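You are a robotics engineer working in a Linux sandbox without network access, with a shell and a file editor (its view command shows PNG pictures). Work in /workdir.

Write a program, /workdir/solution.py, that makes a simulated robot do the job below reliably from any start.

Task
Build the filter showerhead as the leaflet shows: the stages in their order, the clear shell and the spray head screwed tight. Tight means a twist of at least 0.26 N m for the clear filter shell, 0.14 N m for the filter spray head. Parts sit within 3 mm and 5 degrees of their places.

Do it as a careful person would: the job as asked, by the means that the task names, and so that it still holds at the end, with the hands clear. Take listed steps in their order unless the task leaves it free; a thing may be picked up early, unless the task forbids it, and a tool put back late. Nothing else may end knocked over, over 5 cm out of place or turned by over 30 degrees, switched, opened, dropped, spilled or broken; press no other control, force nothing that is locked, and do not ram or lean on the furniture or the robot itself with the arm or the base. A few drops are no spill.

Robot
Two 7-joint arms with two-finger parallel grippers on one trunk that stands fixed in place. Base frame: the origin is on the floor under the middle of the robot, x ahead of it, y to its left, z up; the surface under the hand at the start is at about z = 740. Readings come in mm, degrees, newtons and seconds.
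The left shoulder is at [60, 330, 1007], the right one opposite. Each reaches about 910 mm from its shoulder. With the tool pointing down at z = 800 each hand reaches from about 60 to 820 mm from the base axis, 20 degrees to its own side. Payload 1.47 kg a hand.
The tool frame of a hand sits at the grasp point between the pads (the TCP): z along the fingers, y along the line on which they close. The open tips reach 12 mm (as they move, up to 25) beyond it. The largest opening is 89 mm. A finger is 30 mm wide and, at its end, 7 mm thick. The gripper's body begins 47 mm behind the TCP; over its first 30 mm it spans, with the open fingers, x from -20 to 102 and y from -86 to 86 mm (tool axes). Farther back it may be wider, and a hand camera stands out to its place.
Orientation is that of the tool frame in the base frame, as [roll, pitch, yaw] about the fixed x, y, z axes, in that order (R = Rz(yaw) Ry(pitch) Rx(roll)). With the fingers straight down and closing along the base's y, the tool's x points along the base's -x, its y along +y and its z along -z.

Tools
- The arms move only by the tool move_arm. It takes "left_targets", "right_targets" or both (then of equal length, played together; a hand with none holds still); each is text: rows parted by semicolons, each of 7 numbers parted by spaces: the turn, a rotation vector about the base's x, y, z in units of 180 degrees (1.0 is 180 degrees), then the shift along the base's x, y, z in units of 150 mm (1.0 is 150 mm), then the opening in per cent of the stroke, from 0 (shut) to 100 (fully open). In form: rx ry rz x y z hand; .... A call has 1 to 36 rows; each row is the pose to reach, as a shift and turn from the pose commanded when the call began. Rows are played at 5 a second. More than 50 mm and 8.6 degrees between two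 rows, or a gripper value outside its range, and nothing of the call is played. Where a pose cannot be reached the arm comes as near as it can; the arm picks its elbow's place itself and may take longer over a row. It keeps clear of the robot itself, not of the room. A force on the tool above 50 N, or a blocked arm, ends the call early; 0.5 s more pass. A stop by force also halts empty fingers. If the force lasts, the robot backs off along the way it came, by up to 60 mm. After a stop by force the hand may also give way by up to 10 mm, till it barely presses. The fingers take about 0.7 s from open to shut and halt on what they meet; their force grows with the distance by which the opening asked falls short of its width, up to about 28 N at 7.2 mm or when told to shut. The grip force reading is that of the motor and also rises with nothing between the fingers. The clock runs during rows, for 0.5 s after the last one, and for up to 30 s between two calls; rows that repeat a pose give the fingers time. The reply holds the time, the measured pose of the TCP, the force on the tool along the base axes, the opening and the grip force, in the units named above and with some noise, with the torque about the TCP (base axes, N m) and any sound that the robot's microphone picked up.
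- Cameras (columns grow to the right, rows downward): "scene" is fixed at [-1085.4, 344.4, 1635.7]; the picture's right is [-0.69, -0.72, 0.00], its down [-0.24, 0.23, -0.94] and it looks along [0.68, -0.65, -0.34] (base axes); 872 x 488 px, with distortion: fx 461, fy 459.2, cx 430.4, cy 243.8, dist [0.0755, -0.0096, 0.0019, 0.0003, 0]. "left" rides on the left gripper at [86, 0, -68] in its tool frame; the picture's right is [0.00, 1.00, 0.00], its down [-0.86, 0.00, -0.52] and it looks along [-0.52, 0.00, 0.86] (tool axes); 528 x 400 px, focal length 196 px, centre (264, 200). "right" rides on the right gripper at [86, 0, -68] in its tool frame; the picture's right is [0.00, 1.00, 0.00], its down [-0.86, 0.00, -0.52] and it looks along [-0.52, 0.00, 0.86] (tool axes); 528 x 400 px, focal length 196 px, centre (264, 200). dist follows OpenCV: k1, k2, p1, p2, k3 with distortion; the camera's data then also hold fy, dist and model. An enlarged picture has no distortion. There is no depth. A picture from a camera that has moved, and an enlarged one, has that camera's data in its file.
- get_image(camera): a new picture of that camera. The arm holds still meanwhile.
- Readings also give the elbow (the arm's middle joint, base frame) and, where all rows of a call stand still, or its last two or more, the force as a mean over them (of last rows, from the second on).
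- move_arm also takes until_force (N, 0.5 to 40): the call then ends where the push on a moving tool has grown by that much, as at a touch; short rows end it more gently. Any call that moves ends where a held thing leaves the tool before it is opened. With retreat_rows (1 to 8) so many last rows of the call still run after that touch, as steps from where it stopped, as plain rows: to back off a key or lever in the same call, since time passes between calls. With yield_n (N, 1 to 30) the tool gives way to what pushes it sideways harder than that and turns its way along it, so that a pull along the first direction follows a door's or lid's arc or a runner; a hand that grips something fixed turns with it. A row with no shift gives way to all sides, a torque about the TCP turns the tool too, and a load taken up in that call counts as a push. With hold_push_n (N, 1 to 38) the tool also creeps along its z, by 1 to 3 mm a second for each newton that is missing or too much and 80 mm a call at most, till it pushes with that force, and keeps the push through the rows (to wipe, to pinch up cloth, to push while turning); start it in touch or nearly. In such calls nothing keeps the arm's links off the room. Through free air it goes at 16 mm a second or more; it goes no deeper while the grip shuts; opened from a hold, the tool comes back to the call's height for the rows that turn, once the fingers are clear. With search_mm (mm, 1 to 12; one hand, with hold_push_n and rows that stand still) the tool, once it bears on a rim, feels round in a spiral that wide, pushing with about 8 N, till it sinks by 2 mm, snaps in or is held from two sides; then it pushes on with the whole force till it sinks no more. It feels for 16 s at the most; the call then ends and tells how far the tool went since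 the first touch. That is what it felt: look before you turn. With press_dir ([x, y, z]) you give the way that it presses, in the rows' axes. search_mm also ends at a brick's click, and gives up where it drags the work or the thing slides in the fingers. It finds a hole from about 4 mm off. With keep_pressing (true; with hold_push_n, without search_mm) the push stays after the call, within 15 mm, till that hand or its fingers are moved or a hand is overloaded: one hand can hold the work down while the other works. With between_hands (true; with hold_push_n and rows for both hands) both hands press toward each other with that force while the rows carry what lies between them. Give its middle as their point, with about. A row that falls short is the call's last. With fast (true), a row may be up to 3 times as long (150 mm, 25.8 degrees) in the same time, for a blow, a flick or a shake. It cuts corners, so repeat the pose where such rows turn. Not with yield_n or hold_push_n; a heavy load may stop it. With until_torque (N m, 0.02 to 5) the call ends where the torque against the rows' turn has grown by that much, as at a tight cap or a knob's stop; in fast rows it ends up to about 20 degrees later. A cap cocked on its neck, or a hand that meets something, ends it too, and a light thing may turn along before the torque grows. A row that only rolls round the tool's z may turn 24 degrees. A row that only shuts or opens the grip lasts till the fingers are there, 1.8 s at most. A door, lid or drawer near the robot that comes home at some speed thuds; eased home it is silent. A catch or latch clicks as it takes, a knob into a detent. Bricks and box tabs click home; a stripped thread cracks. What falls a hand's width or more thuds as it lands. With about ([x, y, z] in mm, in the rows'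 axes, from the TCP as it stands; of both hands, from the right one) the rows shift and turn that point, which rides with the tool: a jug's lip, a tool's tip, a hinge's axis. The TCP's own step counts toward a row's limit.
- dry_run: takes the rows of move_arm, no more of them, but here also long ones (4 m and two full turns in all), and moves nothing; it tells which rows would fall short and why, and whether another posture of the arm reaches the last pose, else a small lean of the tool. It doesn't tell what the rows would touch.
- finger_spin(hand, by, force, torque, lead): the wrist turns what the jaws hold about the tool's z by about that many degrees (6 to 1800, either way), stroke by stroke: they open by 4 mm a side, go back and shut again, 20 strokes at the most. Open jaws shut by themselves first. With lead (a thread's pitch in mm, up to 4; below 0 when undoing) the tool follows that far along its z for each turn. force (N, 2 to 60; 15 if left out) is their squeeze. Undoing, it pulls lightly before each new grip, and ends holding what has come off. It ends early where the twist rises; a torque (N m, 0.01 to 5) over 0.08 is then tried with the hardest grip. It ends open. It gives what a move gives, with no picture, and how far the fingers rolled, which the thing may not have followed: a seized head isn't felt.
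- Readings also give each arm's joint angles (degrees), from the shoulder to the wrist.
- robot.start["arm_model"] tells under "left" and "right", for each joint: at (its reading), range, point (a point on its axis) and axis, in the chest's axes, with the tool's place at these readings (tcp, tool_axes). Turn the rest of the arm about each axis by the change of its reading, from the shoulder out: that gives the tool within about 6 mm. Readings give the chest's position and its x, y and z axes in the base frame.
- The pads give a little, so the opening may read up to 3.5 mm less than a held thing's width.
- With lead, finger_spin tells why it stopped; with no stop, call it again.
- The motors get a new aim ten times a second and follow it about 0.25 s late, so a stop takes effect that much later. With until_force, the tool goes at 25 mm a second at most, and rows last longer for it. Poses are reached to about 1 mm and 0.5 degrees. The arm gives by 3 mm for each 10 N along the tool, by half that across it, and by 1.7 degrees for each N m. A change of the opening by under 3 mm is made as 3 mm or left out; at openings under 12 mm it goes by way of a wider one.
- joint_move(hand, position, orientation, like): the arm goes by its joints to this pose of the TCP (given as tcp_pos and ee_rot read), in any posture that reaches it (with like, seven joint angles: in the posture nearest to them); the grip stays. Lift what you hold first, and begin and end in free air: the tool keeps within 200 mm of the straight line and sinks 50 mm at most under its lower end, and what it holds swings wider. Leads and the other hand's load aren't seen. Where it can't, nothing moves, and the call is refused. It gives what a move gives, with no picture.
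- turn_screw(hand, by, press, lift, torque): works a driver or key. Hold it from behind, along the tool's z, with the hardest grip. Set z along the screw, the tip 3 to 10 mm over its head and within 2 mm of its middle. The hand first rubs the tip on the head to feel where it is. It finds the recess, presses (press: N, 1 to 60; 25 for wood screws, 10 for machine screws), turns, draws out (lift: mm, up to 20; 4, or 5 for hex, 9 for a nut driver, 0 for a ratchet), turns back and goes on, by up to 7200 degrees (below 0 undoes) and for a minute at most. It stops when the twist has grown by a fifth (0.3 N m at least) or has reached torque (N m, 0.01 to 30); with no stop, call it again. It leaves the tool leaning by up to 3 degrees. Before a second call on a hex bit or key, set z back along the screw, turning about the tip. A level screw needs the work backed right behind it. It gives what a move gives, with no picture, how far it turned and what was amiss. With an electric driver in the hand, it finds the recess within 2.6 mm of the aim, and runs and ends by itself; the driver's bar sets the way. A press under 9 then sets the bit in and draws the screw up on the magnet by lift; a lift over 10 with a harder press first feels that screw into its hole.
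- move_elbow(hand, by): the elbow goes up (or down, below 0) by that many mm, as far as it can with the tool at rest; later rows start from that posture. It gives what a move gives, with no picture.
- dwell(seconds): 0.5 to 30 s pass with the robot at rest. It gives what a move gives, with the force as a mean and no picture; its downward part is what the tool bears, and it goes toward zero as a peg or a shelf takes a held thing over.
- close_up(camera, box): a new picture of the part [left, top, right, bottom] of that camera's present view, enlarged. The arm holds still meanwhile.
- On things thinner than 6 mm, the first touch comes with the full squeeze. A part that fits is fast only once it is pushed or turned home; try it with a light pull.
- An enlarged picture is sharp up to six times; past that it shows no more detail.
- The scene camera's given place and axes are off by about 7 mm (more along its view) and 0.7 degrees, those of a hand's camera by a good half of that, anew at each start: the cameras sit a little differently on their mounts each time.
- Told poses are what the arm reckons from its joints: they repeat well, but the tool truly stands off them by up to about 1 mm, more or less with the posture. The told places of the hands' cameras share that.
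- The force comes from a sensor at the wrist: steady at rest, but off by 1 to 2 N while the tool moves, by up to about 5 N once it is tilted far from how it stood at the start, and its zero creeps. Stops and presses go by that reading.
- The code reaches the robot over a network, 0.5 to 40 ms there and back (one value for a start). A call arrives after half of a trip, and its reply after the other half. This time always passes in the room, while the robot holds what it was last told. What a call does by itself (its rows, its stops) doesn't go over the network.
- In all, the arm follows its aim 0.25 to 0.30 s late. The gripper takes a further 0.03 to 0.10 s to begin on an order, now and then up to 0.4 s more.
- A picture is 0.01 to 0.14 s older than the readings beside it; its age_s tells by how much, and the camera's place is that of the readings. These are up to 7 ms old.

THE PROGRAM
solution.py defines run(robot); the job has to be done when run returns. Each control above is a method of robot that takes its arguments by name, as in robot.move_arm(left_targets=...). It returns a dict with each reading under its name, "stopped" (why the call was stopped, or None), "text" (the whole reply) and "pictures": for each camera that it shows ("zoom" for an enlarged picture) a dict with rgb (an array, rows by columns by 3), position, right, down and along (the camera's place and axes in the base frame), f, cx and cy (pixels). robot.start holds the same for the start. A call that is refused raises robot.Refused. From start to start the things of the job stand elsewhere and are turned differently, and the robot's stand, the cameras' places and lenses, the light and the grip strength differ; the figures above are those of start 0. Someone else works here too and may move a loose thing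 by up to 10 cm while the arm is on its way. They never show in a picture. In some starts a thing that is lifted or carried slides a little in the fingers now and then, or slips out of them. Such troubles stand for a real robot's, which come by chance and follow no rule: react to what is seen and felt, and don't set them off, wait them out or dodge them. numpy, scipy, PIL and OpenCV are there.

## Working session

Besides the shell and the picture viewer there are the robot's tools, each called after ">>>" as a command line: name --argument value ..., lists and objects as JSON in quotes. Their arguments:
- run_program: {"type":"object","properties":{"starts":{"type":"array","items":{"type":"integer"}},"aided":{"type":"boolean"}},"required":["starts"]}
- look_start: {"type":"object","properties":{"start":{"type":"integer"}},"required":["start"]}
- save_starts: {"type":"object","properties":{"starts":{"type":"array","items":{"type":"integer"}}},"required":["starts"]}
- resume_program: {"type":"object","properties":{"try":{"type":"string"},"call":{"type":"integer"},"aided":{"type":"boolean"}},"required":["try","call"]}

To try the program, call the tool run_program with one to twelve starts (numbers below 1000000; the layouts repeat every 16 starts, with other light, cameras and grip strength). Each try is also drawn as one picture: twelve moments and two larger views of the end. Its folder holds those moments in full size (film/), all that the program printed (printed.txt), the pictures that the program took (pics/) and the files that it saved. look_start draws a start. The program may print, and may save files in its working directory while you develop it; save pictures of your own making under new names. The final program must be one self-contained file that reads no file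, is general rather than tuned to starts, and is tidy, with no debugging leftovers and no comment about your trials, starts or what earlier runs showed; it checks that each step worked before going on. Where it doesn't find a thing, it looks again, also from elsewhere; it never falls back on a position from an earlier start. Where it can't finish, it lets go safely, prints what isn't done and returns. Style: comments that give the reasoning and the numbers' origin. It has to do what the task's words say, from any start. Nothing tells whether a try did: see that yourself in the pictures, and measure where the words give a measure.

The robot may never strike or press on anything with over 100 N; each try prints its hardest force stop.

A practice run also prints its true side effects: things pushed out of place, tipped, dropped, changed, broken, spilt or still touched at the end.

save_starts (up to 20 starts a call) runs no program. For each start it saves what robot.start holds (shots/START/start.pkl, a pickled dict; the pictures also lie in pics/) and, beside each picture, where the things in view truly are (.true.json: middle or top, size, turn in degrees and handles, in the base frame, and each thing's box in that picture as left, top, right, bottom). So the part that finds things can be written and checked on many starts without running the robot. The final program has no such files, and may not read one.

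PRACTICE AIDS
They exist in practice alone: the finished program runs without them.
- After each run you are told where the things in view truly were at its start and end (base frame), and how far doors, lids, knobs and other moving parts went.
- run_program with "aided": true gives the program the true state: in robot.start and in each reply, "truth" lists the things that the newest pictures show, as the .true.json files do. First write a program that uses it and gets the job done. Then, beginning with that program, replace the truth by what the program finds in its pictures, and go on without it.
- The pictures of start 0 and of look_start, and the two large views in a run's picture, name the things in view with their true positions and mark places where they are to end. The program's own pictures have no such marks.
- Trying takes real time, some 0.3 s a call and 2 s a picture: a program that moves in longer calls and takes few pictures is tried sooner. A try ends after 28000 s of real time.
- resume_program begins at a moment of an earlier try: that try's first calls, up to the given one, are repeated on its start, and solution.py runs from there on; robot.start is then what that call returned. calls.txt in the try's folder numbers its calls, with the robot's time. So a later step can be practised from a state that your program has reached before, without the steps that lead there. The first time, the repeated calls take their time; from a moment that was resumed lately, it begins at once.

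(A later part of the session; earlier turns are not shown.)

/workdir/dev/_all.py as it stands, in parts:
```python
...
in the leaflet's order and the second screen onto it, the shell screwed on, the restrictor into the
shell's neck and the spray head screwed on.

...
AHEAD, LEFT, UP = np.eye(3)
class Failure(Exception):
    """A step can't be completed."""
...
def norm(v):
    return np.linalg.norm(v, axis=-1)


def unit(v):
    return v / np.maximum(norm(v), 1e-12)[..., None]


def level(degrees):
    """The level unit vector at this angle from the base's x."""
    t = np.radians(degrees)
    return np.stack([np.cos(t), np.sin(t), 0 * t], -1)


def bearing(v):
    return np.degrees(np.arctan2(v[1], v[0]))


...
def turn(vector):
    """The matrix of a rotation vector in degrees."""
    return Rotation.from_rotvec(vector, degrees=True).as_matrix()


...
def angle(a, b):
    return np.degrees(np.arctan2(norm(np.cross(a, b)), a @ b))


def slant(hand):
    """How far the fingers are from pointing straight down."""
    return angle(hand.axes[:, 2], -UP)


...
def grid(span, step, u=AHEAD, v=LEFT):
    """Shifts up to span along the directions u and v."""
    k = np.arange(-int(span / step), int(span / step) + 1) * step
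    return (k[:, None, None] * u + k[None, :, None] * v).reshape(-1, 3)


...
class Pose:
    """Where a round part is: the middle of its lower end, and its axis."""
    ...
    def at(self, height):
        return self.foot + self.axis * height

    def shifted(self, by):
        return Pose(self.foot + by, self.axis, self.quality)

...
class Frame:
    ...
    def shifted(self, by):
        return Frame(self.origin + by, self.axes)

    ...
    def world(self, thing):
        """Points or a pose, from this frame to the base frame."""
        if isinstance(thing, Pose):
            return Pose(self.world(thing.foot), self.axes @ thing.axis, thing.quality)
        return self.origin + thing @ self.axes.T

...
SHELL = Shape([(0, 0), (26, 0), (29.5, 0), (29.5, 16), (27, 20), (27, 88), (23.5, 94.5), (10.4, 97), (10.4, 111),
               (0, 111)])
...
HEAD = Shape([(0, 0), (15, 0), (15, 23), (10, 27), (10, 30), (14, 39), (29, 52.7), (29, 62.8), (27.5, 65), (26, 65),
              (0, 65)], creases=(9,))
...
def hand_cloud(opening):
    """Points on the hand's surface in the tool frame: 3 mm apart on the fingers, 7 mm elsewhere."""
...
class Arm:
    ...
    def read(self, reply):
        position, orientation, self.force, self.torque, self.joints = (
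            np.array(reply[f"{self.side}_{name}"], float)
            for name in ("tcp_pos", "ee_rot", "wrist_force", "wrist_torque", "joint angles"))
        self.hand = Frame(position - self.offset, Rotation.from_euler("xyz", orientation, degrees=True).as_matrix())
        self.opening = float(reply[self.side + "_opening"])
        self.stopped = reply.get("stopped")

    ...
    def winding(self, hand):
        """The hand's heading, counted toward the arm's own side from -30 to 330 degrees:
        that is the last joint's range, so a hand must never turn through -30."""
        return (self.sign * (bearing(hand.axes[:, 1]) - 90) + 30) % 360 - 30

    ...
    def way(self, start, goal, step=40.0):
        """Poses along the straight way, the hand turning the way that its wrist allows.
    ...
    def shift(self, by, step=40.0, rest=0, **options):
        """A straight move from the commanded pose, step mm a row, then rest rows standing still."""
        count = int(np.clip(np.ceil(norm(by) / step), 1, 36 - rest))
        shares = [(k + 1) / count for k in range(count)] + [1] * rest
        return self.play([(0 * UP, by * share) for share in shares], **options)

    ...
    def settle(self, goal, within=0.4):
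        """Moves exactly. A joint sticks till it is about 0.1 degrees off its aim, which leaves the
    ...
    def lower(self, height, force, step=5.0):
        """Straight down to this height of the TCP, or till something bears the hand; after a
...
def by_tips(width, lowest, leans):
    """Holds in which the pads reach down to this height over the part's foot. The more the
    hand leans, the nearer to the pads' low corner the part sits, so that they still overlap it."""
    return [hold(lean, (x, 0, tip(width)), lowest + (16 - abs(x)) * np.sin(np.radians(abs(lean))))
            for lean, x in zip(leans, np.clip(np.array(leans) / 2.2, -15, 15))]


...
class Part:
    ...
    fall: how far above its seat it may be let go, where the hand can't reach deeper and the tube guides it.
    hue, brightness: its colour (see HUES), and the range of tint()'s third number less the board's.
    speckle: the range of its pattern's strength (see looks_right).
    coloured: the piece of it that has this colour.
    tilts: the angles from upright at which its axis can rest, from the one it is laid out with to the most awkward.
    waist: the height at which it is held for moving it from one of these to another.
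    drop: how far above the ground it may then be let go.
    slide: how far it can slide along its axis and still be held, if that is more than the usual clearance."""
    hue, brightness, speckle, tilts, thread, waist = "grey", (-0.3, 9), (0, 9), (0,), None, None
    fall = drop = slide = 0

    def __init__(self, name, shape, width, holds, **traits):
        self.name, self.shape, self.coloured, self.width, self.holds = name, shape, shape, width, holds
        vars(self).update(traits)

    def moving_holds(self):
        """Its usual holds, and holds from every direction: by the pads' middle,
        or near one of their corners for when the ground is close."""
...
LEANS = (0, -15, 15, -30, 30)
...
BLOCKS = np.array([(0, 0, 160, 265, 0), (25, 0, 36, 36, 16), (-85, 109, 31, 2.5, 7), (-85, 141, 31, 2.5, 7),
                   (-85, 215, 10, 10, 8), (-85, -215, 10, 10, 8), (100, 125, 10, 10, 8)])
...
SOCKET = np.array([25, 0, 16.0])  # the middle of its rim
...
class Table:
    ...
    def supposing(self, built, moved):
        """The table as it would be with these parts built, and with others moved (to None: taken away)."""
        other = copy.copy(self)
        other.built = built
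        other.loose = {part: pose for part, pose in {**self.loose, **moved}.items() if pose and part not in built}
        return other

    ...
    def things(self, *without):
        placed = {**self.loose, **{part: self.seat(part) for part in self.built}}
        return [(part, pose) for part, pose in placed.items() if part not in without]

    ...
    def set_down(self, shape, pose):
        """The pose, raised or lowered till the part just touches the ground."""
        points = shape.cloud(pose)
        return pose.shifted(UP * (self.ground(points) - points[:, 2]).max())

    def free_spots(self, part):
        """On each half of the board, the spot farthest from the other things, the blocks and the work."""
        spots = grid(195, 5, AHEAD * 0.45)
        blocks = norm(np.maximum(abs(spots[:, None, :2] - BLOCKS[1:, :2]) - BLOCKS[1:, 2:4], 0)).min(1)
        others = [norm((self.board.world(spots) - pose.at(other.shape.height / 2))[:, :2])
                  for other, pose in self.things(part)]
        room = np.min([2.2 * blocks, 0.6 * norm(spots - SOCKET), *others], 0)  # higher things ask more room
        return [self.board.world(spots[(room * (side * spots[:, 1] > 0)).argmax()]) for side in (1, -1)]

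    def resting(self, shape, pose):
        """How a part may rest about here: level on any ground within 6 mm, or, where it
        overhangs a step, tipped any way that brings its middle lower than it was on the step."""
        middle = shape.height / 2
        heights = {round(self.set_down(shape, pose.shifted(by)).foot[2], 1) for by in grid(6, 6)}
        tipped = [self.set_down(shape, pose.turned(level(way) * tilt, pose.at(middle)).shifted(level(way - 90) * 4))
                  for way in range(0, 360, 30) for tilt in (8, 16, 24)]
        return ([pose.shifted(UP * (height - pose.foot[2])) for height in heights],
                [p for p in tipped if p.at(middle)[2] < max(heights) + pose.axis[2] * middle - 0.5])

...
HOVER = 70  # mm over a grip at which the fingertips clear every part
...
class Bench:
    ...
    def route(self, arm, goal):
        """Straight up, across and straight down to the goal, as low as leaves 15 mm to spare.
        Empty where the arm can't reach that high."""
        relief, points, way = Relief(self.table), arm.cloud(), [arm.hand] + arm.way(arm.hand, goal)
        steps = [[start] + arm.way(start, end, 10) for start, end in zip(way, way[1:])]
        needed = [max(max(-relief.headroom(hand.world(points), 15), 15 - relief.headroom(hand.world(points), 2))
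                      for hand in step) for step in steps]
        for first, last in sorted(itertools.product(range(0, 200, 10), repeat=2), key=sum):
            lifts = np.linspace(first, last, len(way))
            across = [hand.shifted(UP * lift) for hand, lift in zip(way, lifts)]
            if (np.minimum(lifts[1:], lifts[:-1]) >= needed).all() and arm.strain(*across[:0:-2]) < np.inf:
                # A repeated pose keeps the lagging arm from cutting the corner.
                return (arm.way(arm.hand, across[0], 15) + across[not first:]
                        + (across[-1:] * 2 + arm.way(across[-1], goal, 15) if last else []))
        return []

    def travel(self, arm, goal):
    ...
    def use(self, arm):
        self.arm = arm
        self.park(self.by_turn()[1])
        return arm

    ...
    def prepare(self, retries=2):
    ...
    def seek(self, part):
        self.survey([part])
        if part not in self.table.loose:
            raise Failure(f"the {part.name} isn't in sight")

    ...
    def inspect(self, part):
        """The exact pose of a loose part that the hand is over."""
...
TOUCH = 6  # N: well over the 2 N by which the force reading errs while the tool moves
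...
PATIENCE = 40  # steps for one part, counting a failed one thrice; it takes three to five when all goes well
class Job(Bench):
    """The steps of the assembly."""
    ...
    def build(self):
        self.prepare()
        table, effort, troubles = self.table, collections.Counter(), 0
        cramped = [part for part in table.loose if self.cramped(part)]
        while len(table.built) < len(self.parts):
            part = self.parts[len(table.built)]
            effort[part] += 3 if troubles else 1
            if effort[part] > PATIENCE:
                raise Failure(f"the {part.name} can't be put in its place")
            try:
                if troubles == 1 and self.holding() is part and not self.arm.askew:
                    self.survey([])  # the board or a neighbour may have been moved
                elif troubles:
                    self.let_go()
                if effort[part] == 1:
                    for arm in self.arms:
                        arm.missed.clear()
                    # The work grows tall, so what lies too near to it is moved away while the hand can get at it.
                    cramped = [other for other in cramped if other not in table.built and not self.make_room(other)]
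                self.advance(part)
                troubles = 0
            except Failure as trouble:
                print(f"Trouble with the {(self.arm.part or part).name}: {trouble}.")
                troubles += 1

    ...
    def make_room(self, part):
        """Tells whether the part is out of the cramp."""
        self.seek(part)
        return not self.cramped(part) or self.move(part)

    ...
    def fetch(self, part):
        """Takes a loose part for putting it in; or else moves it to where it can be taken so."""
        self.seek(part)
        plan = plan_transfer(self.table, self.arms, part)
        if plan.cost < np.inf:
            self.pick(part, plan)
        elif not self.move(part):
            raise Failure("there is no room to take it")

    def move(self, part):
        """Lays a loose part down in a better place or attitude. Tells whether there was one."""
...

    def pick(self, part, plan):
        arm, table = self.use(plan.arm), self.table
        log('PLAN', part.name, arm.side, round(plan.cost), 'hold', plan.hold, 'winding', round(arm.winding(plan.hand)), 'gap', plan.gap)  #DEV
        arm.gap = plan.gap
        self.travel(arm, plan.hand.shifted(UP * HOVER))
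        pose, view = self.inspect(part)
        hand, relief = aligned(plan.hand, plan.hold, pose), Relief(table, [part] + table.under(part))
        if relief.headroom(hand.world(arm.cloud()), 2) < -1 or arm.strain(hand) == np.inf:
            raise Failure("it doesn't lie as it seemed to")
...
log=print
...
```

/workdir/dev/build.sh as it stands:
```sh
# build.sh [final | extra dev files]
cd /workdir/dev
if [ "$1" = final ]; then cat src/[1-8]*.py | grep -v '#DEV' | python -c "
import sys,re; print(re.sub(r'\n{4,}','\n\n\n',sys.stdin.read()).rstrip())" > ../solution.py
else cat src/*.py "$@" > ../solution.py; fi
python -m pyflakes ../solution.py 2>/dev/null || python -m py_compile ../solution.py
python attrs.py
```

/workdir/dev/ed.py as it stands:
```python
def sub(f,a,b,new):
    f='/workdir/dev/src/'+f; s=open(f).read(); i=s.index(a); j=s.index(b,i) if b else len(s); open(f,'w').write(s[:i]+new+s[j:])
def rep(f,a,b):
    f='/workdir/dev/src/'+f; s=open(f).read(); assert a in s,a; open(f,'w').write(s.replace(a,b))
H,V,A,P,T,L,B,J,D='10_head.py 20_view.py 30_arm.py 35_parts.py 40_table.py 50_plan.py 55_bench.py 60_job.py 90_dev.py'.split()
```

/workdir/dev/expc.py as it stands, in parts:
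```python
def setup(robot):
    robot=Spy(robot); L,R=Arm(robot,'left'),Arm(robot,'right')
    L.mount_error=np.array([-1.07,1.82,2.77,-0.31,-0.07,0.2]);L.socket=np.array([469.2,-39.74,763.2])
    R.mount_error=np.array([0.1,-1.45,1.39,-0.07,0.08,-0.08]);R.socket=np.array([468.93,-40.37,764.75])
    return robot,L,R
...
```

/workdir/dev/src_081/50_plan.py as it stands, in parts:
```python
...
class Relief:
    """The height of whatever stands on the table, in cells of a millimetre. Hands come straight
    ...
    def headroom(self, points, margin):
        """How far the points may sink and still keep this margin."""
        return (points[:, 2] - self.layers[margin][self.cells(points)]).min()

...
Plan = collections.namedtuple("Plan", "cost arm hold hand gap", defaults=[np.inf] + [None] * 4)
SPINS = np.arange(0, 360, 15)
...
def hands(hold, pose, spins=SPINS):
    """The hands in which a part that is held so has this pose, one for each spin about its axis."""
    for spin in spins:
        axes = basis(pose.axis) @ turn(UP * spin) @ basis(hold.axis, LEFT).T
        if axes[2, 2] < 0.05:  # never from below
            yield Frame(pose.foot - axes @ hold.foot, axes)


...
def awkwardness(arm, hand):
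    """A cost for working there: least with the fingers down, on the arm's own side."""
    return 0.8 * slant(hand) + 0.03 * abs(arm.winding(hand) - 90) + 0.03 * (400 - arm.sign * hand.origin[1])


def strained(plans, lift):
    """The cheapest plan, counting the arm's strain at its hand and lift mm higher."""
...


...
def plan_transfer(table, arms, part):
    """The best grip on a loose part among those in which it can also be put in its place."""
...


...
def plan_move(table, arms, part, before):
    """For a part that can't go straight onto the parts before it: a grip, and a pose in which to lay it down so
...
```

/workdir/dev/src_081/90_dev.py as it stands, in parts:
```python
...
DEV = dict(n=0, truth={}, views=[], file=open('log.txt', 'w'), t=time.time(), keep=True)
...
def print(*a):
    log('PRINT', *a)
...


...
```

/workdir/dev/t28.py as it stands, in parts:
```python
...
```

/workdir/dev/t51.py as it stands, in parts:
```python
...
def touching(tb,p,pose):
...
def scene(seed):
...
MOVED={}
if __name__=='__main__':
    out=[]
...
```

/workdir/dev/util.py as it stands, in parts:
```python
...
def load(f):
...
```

```bash
cd /workdir/dev; cat > e91.py <<'E'
from ed import *
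sub(T,'    def free_spots(self, part):','    def resting(','''    def room(self, part, spots):
        """How far these spots are from the other things, the blocks, the work and the leaflet.
        The higher a thing is, the less its distance counts."""
        local = self.board.local(spots)[:, :2]
        blocks = norm(np.maximum(abs(local[:, None] - BLOCKS[1:, :2]) - BLOCKS[1:, 2:4], 0)).min(1)
        others = [norm((spots - pose.at(other.shape.height / 2))[:, :2]) for other, pose in self.things(part)]
        return np.min([2.2 * blocks, 0.6 * norm(local - SOCKET[:2]), -self.leaflet.local(spots)[:, 0], *others], 0)

    def free_spots(self, part):
        """The spot with the most room on each half of the board."""
        spots = grid(195, 5, AHEAD * 0.45)
        room = self.room(part, self.board.world(spots))
        return [self.board.world(spots[(room * (side * spots[:, 1] > 0)).argmax()]) for side in (1, -1)]

''')
s=open('src/50_plan.py').read().rstrip('\n')
open('src/50_plan.py','w').write(s+'''


def in_the_way(table, arms, part):
    """The loose neighbours without which the part could be taken."""
    for other, pose in list(table.loose.items()):
        if other is not part and norm(pose.foot - table.loose[part].foot) < 200:  # the hand's half width and a shell
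            without = table.supposing(table.built, {other: None})
            if plan_transfer(without, arms, part).arm or plan_move(without, arms, part, table.built):
                yield other


def plan_drag(table, arms, part):
    """For a part that the fingers can't get round: a plan whose fingertips bear on its top,
    and a shift by which they can slide it to where it has more room. None if there is no such shift."""
    pose, relief = table.loose[part], Relief(table.supposing(table.built, {part: None}))
    middle, cloud, lying = pose.at(part.waist), part.shape.cloud(pose), abs(pose.axis[2]) < 0.7
    gap = 0 if lying else max(round(2 * part.shape.radius) - 14, 0)  # the tips, 7 mm thick, stand just within its rim
    top = Pose([*middle[:2], cloud[norm((cloud - middle)[:, :2]) < gap / 2 + 8, 2].max()])
    candidates = [hand for hold in by_tips(gap, 0, LEANS + (-45, 45)) for hand in hands(hold, top)]
    ways = bearing(pose.axis) + np.array([-12, 0, 12, 168, 180, 192]) if lying else SPINS  # or it would roll away
    shifts = np.concatenate([level(ways) * length for length in (40, 60, 80)])
    gains = table.room(part, middle + shifts) - table.room(part, middle[None])
    for by in shifts[np.argsort(-gains)[:(gains > 5).sum()]]:
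        steps = np.linspace(0 * by, by, 6)
        # It may stay in touch with what it lies against, but not run into it.
        if all(relief.headroom(cloud + step, 2) > min(relief.headroom(cloud, 2), 0) - 1 for step in steps):
            swept = [(hand.world(hand_cloud(gap)) + steps[:, None]).reshape(-1, 3) for hand in candidates]
            plan = strained([Plan(cost + awkwardness(arm, hand), arm, None, hand, gap)
                             for hand, cost in zip(candidates, map(relief.crowding, swept)) for arm in arms], HOVER)
            if plan.arm:
                return plan, by
    return None


''')
rep(P,'''    hue, brightness, speckle, tilts, thread, waist = "grey", (-0.3, 9), (0, 9), (0,), None, None
    fall = drop = slide = 0''','''    hue, brightness, speckle, tilts, thread = "grey", (-0.3, 9), (0, 9), (0,), None
    waist = fall = drop = slide = 0''')
rep(J,'''        """Takes a loose part for putting it in; or else moves it to where it can be taken so."""
        self.seek(part)
        plan = plan_transfer(self.table, self.arms, part)
        if plan.cost < np.inf:
            self.pick(part, plan)
        elif not self.move(part):
''','''        """Takes a loose part for putting it in; or else moves it, or what is in the way, so that it can be taken."""
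        self.seek(part)
        plan = plan_transfer(self.table, self.arms, part)
        if plan.cost < np.inf:
            self.pick(part, plan)
        elif not (self.move(part) or any(map(self.move, in_the_way(self.table, self.arms, part))) or self.drag(part)):
''')
rep(J,'''    def pick(self, part, plan):''','''    def drag(self, part):
        """Slides a loose part out of a cramp, under a light push of the fingertips. Tells whether there was a way."""
        drag = plan_drag(self.table, self.arms, part)
        if drag:
            (plan, by), noted = drag, self.table.loose[part]
            arm = self.use(plan.arm)
            log('DRAG', part.name, arm.side, round(plan.cost), 'winding', round(arm.winding(plan.hand)), 'slant', round(slant(plan.hand)), by)  #DEV
            arm.gap = plan.gap
            self.travel(arm, plan.hand.shifted(UP * HOVER))
            pose = self.inspect(part)[0]
            hand = plan.hand.shifted(pose.at(part.waist) - noted.at(part.waist))
            arm.settle(hand.shifted(UP * (HOVER - 10)))
            if arm.lower(hand.origin[2] + 2, TOUCH) > 2:
                raise Failure("the hand met something on its way down")
            if arm.lower(hand.origin[2] - 5, TOUCH, step=1) < 2:
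                raise Failure("it is no longer under the fingers")
            arm.shift(by, step=3, rest=1, hold_push_n=TOUCH, press_dir=[0, 0, -1])
            arm.shift(UP * 20, step=4)
            self.table.loose[part] = pose.shifted(by)
        return bool(drag)

    def pick(self, part, plan):''')
rep(J,'''        table, effort, troubles = self.table, collections.Counter(), 0
''','''        table, effort, troubles, begun = self.table, collections.Counter(), 0, set()
''')
rep(J,'''                if effort[part] == 1:
                    for arm in self.arms:
                        arm.missed.clear()
''','''                if effort[part] == 1:
                    for arm in self.arms:
                        arm.missed.clear()
                if part not in begun and effort[part] < PATIENCE / 3:
''')
rep(J,'''and not self.make_room(other)]
''','''and not self.make_room(other)]
                    begun.add(part)
''')
rep(B,'''                return (arm.way(arm.hand, across[0], 15) + across[not first:]
''','''                return (arm.way(arm.hand, across[0], 15) + across[:bool(first)]
                        + [hand for leg in zip(across, across[1:]) for hand in arm.way(*leg, 48)]  # a row takes 50 mm
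''')
E
python e91.py; sh build.sh; cat > t52.py <<'E'
"""cases against things: does the chain of recoveries get to a transfer?"""
from t51 import *
def solve(tb,arms,p):
    o=[]
    for _ in range(5):
        if plan_transfer(tb,arms,p).arm: return o+['ok']
        m=plan_move(tb,arms,p,tb.built)
        if m: tb.loose[p]=m[1]; o.append('move'); continue
        for q in in_the_way(tb,arms,p):
            m=plan_move(tb,arms,q,K[:K.index(q)])
            if m: tb.loose[q]=m[1]; o.append('clear '+q.name); break
        if m: continue
        d=plan_drag(tb,arms,p)
        if not d: return o+['STUCK']
        tb.loose[p]=tb.loose[p].shifted(d[1]); o.append(f'drag{d[1][:2].round()} c{d[0].cost:.0f} sl{slant(d[0].hand):.0f}')
    return o+['LOOP']
def report(tag,tb,arms,p):
    t=time.time(); c=tb.loose[p].at(p.shape.height/2); ax=tb.loose[p].axis
    print(tag,p.name,(tb.board.local(c)-SOCKET)[:2].round(),'lf',round(tb.leaflet.local(c)[0]),'tilt',round(angle(ax,UP)),round(bearing(ax)),*solve(tb,arms,p),round(time.time()-t),'s',flush=True)
if __name__=='__main__':
    tb,arms=setup(11); tb=tb.supposing(K[:8],{}); p=KN['shell']; ax=turn(-AHEAD*91)@UP
    tb.loose[p]=tb.set_down(SHELL,Pose(np.array([533,-43,776.])-ax*55.5,ax)); report(619,tb,arms,p)
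    tb,arms=setup(4); tb=tb.supposing(K[:4],{}); h=KN['spray head']; ax=turn(AHEAD*75)@UP
    tb.loose[h]=tb.set_down(HEAD,Pose(np.array([690,3,771.])-ax*32.5,ax)); report(612,tb,arms,K[4])
    for f in ('stuck0.pkl','stuck1000.pkl'):
        for seed,n,k,L in pickle.load(open(f,'rb')):
            tb,arms=setup(n); tb.built=K[:k]; tb.loose={KN[a]:Pose(*q) for a,q in L.items()}; report(seed,tb,arms,K[k])
E
export OMP_NUM_THREADS=1; (python t28.py 0 1 3 4 5 6 7 8 9 10 11 12 13 14 15 > o1.txt 2>&1 &); timeout 500 python t52.py; sleep 45; grep -o '^[0-9]* \|shell.*res' o1.txt | paste - -
```

```text
unknown attrs: []
unused: [] []
619 shell [64. -2.] lf -122 tilt 91 90 drag[ 17. -78.] c12 sl0 ok 6 s
612 copper stage [119.  57.] lf -77 tilt 0 0 move ok 4 s
27 upper screen [31. 66.] lf -166 tilt 0 0 clear spray head ok 9 s
1020 mineral stage [-84. 182.] lf -259 tilt 90 180 drag[59. 12.] c17 sl15 STUCK 30 s
1021 copper stage [163. -64.] lf -33 tilt 0 0 clear shell move ok 21 s
1039 restrictor [-14.  51.] lf -231 tilt 0 0 clear spray head clear spray head clear spray head clear spray head clear spray head LOOP 68 s
0 	1 
3 	4 
5 	6 
7 	8 
9 	10 
11 	12 
13 	
```

```bash
cd /workdir/dev; sed 's/ bas.* she/ she/; s/ sea.* she/ she/' o1.txt | cut -c1-90; python - <<'E'
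from ed import *
rep(J,"self.move(part) or any(map(self.move, in_the_way(self.table, self.arms, part))) or self.drag(part)","self.move(part) or self.drag(part) or any(map(self.move, in_the_way(self.table, self.arms, part)))")
E
cat > t53.py <<'E'
from t52 import *
def against(seed):
    n,tb,arms,p,tilt=scene(seed); rng=np.random.default_rng(seed); pose=tb.loose[p]; c=pose.at(p.shape.height/2)
    others=[q.at(o.shape.height/2) for o,q in tb.loose.items() if o is not p]
    aim=tb.board.world(SOCKET)+level(rng.uniform(0,360))*25 if rng.random()<.6 or not others else min(others,key=lambda q:norm(q-c))
    d=unit((aim-c)*[1,1,0])
    for _ in range(300):
        nxt=pose.shifted(d*1.5)
        if touching(tb,p,nxt) or abs(tb.set_down(p.shape,nxt).foot[2]-nxt.foot[2])>.2: break
        pose=nxt
    tb.loose[p]=pose; return n,tb,arms,p
if __name__=='__main__':
  for seed in range(int(sys.argv[1]),int(sys.argv[2])):
    n,tb,arms,p=against(seed); report(f'{seed} L{n}',tb,arms,p)
E
export OMP_NUM_THREADS=1; (timeout 560 python t53.py 0 110 > o1.txt 2>&1 &) ; timeout 560 python t53.py 1000 1110 > o2.txt 2>&1; sleep 3; cat o1.txt o2.txt | wc -l; grep -hE 'drag|STUCK|clear|LOOP|Error' o1.txt o2.txt
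```

```text
0 [535. -90.] she 110(r w75 sl80) res 20 spr 21
1 [444.   9.] she 110(r w75 sl80) res 25 spr 19
3 [489.  14.] she 121(r w75 sl70) res 24 spr 15
4 [585. -64.] she 118(l w45 sl30) res 19 spr 62
5 [444. -89.] she 161 MOVE(19 105 r w75 sl60) res 21 spr 23
6 [444. -41.] she 116(l w60 sl70) res 35 spr 19
7 [544. -40.] she inf MOVE(44 101 r w75 sl80) res 27 spr 17
8 [394. -40.] she 113(r w75 sl70) res 189 spr 24
9 [525.  54.] she 155 MOVE(30 106 r w210 sl80) res 24 spr 17
10 [494.  59.] she 109(l w75 sl80) res 23 spr 11
11 [444. -40.] she inf MOVE(30 109 r w255 sl80) res 23 spr 23
12 [584. -68.] she inf MOVE(23 98 r w225 sl80) res 34 spr 57
13 [394.  59.] she inf MOVE(28 116 l w60 sl80) res 25 spr 22
14 [491. -41.] she 111(r w75 sl80) res 21 spr 25
220
13 L14 restrictor [-43.  18.] lf -232 tilt 0 0 drag[-77.  21.] c127 sl45 ok 7 s
14 L3 restrictor [-43.  14.] lf -251 tilt 180 -64 STUCK 11 s
15 L14 upper screen [  58. -121.] lf -147 tilt 0 0 clear shell ok 9 s
17 L12 restrictor [-43. -27.] lf -231 tilt 0 0 drag[-69. -40.] c90 sl45 ok 8 s
23 L0 upper screen [   6. -128.] lf -216 tilt 0 0 clear shell ok 8 s
28 L10 restrictor [-10. -43.] lf -218 tilt 180 -78 STUCK 11 s
31 L9 restrictor [-12. -44.] lf -212 tilt 0 0 STUCK 13 s
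43 L8 upper screen [-64. -25.] lf -270 tilt 0 0 clear restrictor ok 8 s
46 L8 restrictor [-47.  40.] lf -262 tilt 90 -172 drag[-80.   5.] c63 sl45 ok 7 s
52 L15 mineral stage [ 35. 207.] lf -124 tilt 90 81 clear spray head move ok 15 s
57 L0 upper screen [   7. -125.] lf -215 tilt 0 0 clear shell ok 8 s
72 L15 restrictor [-43.  13.] lf -222 tilt 0 0 STUCK 15 s
74 L3 restrictor [122. 265.] lf -137 tilt 180 -29 clear spray head move ok 25 s
89 L13 mineral stage [-14.  59.] lf -186 tilt 0 0 clear spray head ok 9 s
96 L13 shell [63. 22.] lf -108 tilt 91 101 drag[ 32. -73.] c11 sl0 move ok 16 s
97 L3 upper screen [  74. -150.] lf -104 tilt 0 0 clear shell ok 11 s
100 L12 restrictor [86. 29.] lf -101 tilt 0 0 clear spray head ok 14 s
104 L11 restrictor [-44.  29.] lf -230 tilt 0 0 drag[-69.  40.] c81 sl30 ok 7 s
1014 L9 copper stage [ 70. 143.] lf -156 tilt 90 94 clear spray head move ok 18 s
1015 L9 cotton stage [-23. -59.] lf -221 tilt 0 0 clear carbon stage ok 6 s
1020 L13 mineral stage [-22.  57.] lf -193 tilt 90 180 drag[-78.  17.] c24 sl0 move ok 9 s
1025 L12 restrictor [ 15. -43.] lf -173 tilt 0 0 STUCK 13 s
1033 L9 restrictor [-24. -48.] lf -224 tilt 90 135 drag[ 44. -67.] c67 sl45 ok 3 s
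1039 L8 restrictor [45. 84.] lf -177 tilt 0 0 clear spray head ok 10 s
1040 L5 restrictor [ 44. 177.] lf -130 tilt 90 156 clear spray head ok 9 s
1041 L14 restrictor [75. 55.] lf -110 tilt 0 0 clear spray head ok 10 s
1044 L5 base [-77. -58.] lf -242 tilt 105 -117 clear carbon stage move ok 13 s
1045 L11 restrictor [80. 97.] lf -106 tilt 0 0 clear spray head ok 10 s
1053 L5 restrictor [ 41. 180.] lf -133 tilt 180 146 clear spray head move ok 22 s
1062 L13 upper screen [ -44. -150.] lf -210 tilt 0 0 clear shell ok 10 s
1078 L14 restrictor [74. 50.] lf -111 tilt 0 0 clear spray head ok 10 s
1082 L9 upper screen [  26. -194.] lf -154 tilt 0 0 clear shell ok 11 s
1084 L4 restrictor [ 15. -43.] lf -171 tilt 0 0 STUCK 13 s
1085 L9 restrictor [-12. -43.] lf -212 tilt 0 0 STUCK 15 s
1086 L11 restrictor [79. 97.] lf -106 tilt 0 0 clear spray head ok 10 s
```

```bash
cd /workdir/dev; python - <<'E'
from ed import *
rep(L,"by_tips(gap, 0, LEANS + (-45, 45))","by_tips(gap, 0, range(-72, 73, 18))")
E
cat > x9.py <<'E'


def _dragtest(s):
    s.prepare(); t = s.table
    for name in ('shell', 'carbon stage', 'cotton stage', 'restrictor', 'spray head'):
        p = next(p for p in s.parts if p.name == name)
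        try:
            s.seek(p); was = t.loose[p]
            if not s.drag(p): log('DRAGTEST', name, 'none'); continue
            want = t.loose.pop(p); s.seek(p); now = t.loose[p]
            log('DRAGTEST', name, 'by', (want.foot - was.foot).round(), 'error', (now.at(p.waist) - want.at(p.waist)).round(1), 'turn', round(angle(now.axis, want.axis)))
        except Failure as e:
            log('DRAGTEST', name, e)
    raise SystemError
Job.build = _dragtest
E
sh build.sh x9.py; export OMP_NUM_THREADS=1; for s in 14 31 72 1025; do python t53.py $s $((s+1)); done; python t28.py 15
```

```text
unknown attrs: []
unused: [] []
14 L3 restrictor [-43.  14.] lf -251 tilt 180 -64 drag[-77.  21.] c133 sl72 move ok 10 s
31 L9 restrictor [-12. -44.] lf -212 tilt 0 0 drag[-21. -77.] c133 sl72 ok 7 s
72 L15 restrictor [-43.  13.] lf -222 tilt 0 0 drag[-77.  21.] c151 sl72 ok 7 s
1025 L12 restrictor [ 15. -43.] lf -173 tilt 0 0 drag[ 21. -77.] c111 sl72 ok 7 s
15 [394.  11.] bas 23 sea 128 low 53 cot 38 cop 23 car 23 min 29 upp 33 she inf MOVE(41 111 r w60 sl60) res 68 spr 18
```

>>> run_program --starts '[612,619,613]' --aided true

```text
start 612: the program ran to its end; ended at 315 s after 217 calls; force stops 0; side effects: none; picture: runs/085_start612/film.png
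truly, at the start (base frame, mm): shower filter base middle [446.0, -40.0, 809.0], turned 58.0 degrees; filter housing seal middle [498.0, 59.0, 757.0], turned -89.0 degrees; steel filter screen middle [496.0, 149.0, 758.0], turned -89.0 degrees; cotton filter stage middle [695.0, -384.0, 747.0], turned 97.0 degrees; copper filter stage middle [728.0, -4.0, 755.0], turned -76.0 degrees; carbon filter stage middle [528.0, -51.0, 755.0], turned -95.0 degrees; mineral filter stage middle [571.0, 68.0, 755.0], turned -169.0 degrees; steel filter screen middle [504.0, -281.0, 758.0], turned -89.0 degrees; flow restrictor middle [431.0, -201.0, 757.0], turned -105.0 degrees; clear filter shell middle [654.0, -200.0, 776.0], turned -179.0 degrees; filter spray head middle [672.0, -84.0, 780.0], turned 10.0 degrees; brown work board middle [585.0, -64.0, 752.0], turned -89.0 degrees
truly, at the end (base frame, mm): shower filter base middle [446.0, -40.0, 809.0], turned 58.0 degrees; filter housing seal middle [498.0, 59.0, 757.0], turned -89.0 degrees; steel filter screen middle [496.0, 149.0, 758.0], turned -89.0 degrees; cotton filter stage middle [617.0, -384.0, 747.0], turned 97.0 degrees; copper filter stage middle [728.0, -4.0, 755.0], turned -76.0 degrees; carbon filter stage middle [527.0, -53.0, 755.0], turned -96.0 degrees; mineral filter stage middle [571.0, 68.0, 755.0], turned -169.0 degrees; steel filter screen middle [504.0, -281.0, 758.0], turned -89.0 degrees; flow restrictor middle [409.0, -181.0, 747.0], turned 74.0 degrees; clear filter shell middle [654.0, -206.0, 776.0], turned -100.0 degrees; filter spray head middle [693.0, -121.0, 771.0], turned 30.0 degrees; brown work board middle [585.0, -64.0, 752.0], turned -89.0 degrees
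truly, parts that move: heated towel rail switch slides from 0 (shut) to 13 (open) mm: 0 at the start, 0 to 0 on the way, 0 at the end
217 calls 110 pictures 401 s, cpu 56

start 619: the program ran to its end; ended at 312 s after 247 calls; force stops 0; side effects: none; picture: runs/085_start619/film.png
truly, at the start (base frame, mm): shower filter base middle [294.0, -84.0, 809.0], turned -26.0 degrees; filter housing seal middle [359.0, 84.0, 757.0], turned -90.0 degrees; steel filter screen middle [359.0, 175.0, 758.0], turned -90.0 degrees; cotton filter stage middle [512.0, -214.0, 755.0], turned 38.0 degrees; copper filter stage middle [503.0, 284.0, 747.0], turned -125.0 degrees; carbon filter stage middle [287.0, 75.0, 755.0], turned 104.0 degrees; mineral filter stage middle [475.0, 104.0, 755.0], turned 76.0 degrees; steel filter screen middle [359.0, -255.0, 758.0], turned -90.0 degrees; flow restrictor middle [325.0, -24.0, 757.0], turned -178.0 degrees; clear filter shell middle [546.0, -24.0, 776.0], turned 90.0 degrees; filter spray head middle [573.0, 65.0, 780.0], turned -178.0 degrees; brown work board middle [444.0, -40.0, 752.0], turned -90.0 degrees; shower filter leaflet middle [751.0, 8.0, 873.0], turned -91.0 degrees
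truly, at the end (base frame, mm): shower filter base middle [294.0, -84.0, 809.0], turned -26.0 degrees; filter housing seal middle [359.0, 84.0, 757.0], turned -90.0 degrees; steel filter screen middle [359.0, 175.0, 758.0], turned -90.0 degrees; cotton filter stage middle [517.0, -242.0, 769.0], turned 7.0 degrees; copper filter stage middle [503.0, 284.0, 747.0], turned -125.0 degrees; carbon filter stage middle [277.0, 76.0, 753.0], turned 105.0 degrees; mineral filter stage middle [475.0, 104.0, 755.0], turned 76.0 degrees; steel filter screen middle [359.0, -255.0, 758.0], turned -90.0 degrees; flow restrictor middle [312.0, -21.0, 755.0], turned -100.0 degrees; clear filter shell middle [560.0, -75.0, 776.0], turned 7.0 degrees; filter spray head middle [569.0, 102.0, 771.0], turned -179.0 degrees; shower filter leaflet middle [751.0, 8.0, 873.0], turned -91.0 degrees; brown work board middle [444.0, -40.0, 752.0], turned -90.0 degrees
247 calls 148 pictures 435 s, cpu 63

start 613: the program ran to its end; ended at 245 s after 196 calls; force stops 0; side effects: none; picture: runs/085_start613/film.png
truly, at the start (base frame, mm): shower filter base middle [323.0, -137.0, 809.0], turned 119.0 degrees; filter housing seal middle [359.0, 34.0, 757.0], turned -90.0 degrees; steel filter screen middle [359.0, 125.0, 758.0], turned -90.0 degrees; cotton filter stage middle [438.0, -396.0, 747.0], turned -150.0 degrees; copper filter stage middle [529.0, 199.0, 747.0], turned 80.0 degrees; carbon filter stage middle [426.0, -170.0, 755.0], turned 9.0 degrees; mineral filter stage middle [430.0, 155.0, 755.0], turned 25.0 degrees; steel filter screen middle [359.0, -305.0, 758.0], turned -90.0 degrees; flow restrictor middle [377.0, -28.0, 757.0], turned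 -120.0 degrees; clear filter shell middle [554.0, -167.0, 776.0], turned 110.0 degrees; filter spray head middle [529.0, 108.0, 780.0], turned -128.0 degrees; brown work board middle [444.0, -90.0, 752.0], turned -90.0 degrees; shower filter leaflet middle [732.0, -96.0, 873.0], turned -92.0 degrees
truly, at the end (base frame, mm): shower filter base middle [323.0, -137.0, 809.0], turned 119.0 degrees; filter housing seal middle [359.0, 34.0, 757.0], turned -90.0 degrees; steel filter screen middle [359.0, 125.0, 758.0], turned -90.0 degrees; copper filter stage middle [529.0, 199.0, 747.0], turned 80.0 degrees; carbon filter stage middle [427.0, -172.0, 755.0], turned 8.0 degrees; mineral filter stage middle [430.0, 155.0, 755.0], turned 25.0 degrees; steel filter screen middle [359.0, -305.0, 758.0], turned -90.0 degrees; flow restrictor middle [377.0, -28.0, 757.0], turned -119.0 degrees; clear filter shell middle [552.0, -168.0, 776.0], turned 174.0 degrees; filter spray head middle [494.0, 86.0, 771.0], turned -95.0 degrees
196 calls 113 pictures 322 s, cpu 42
```

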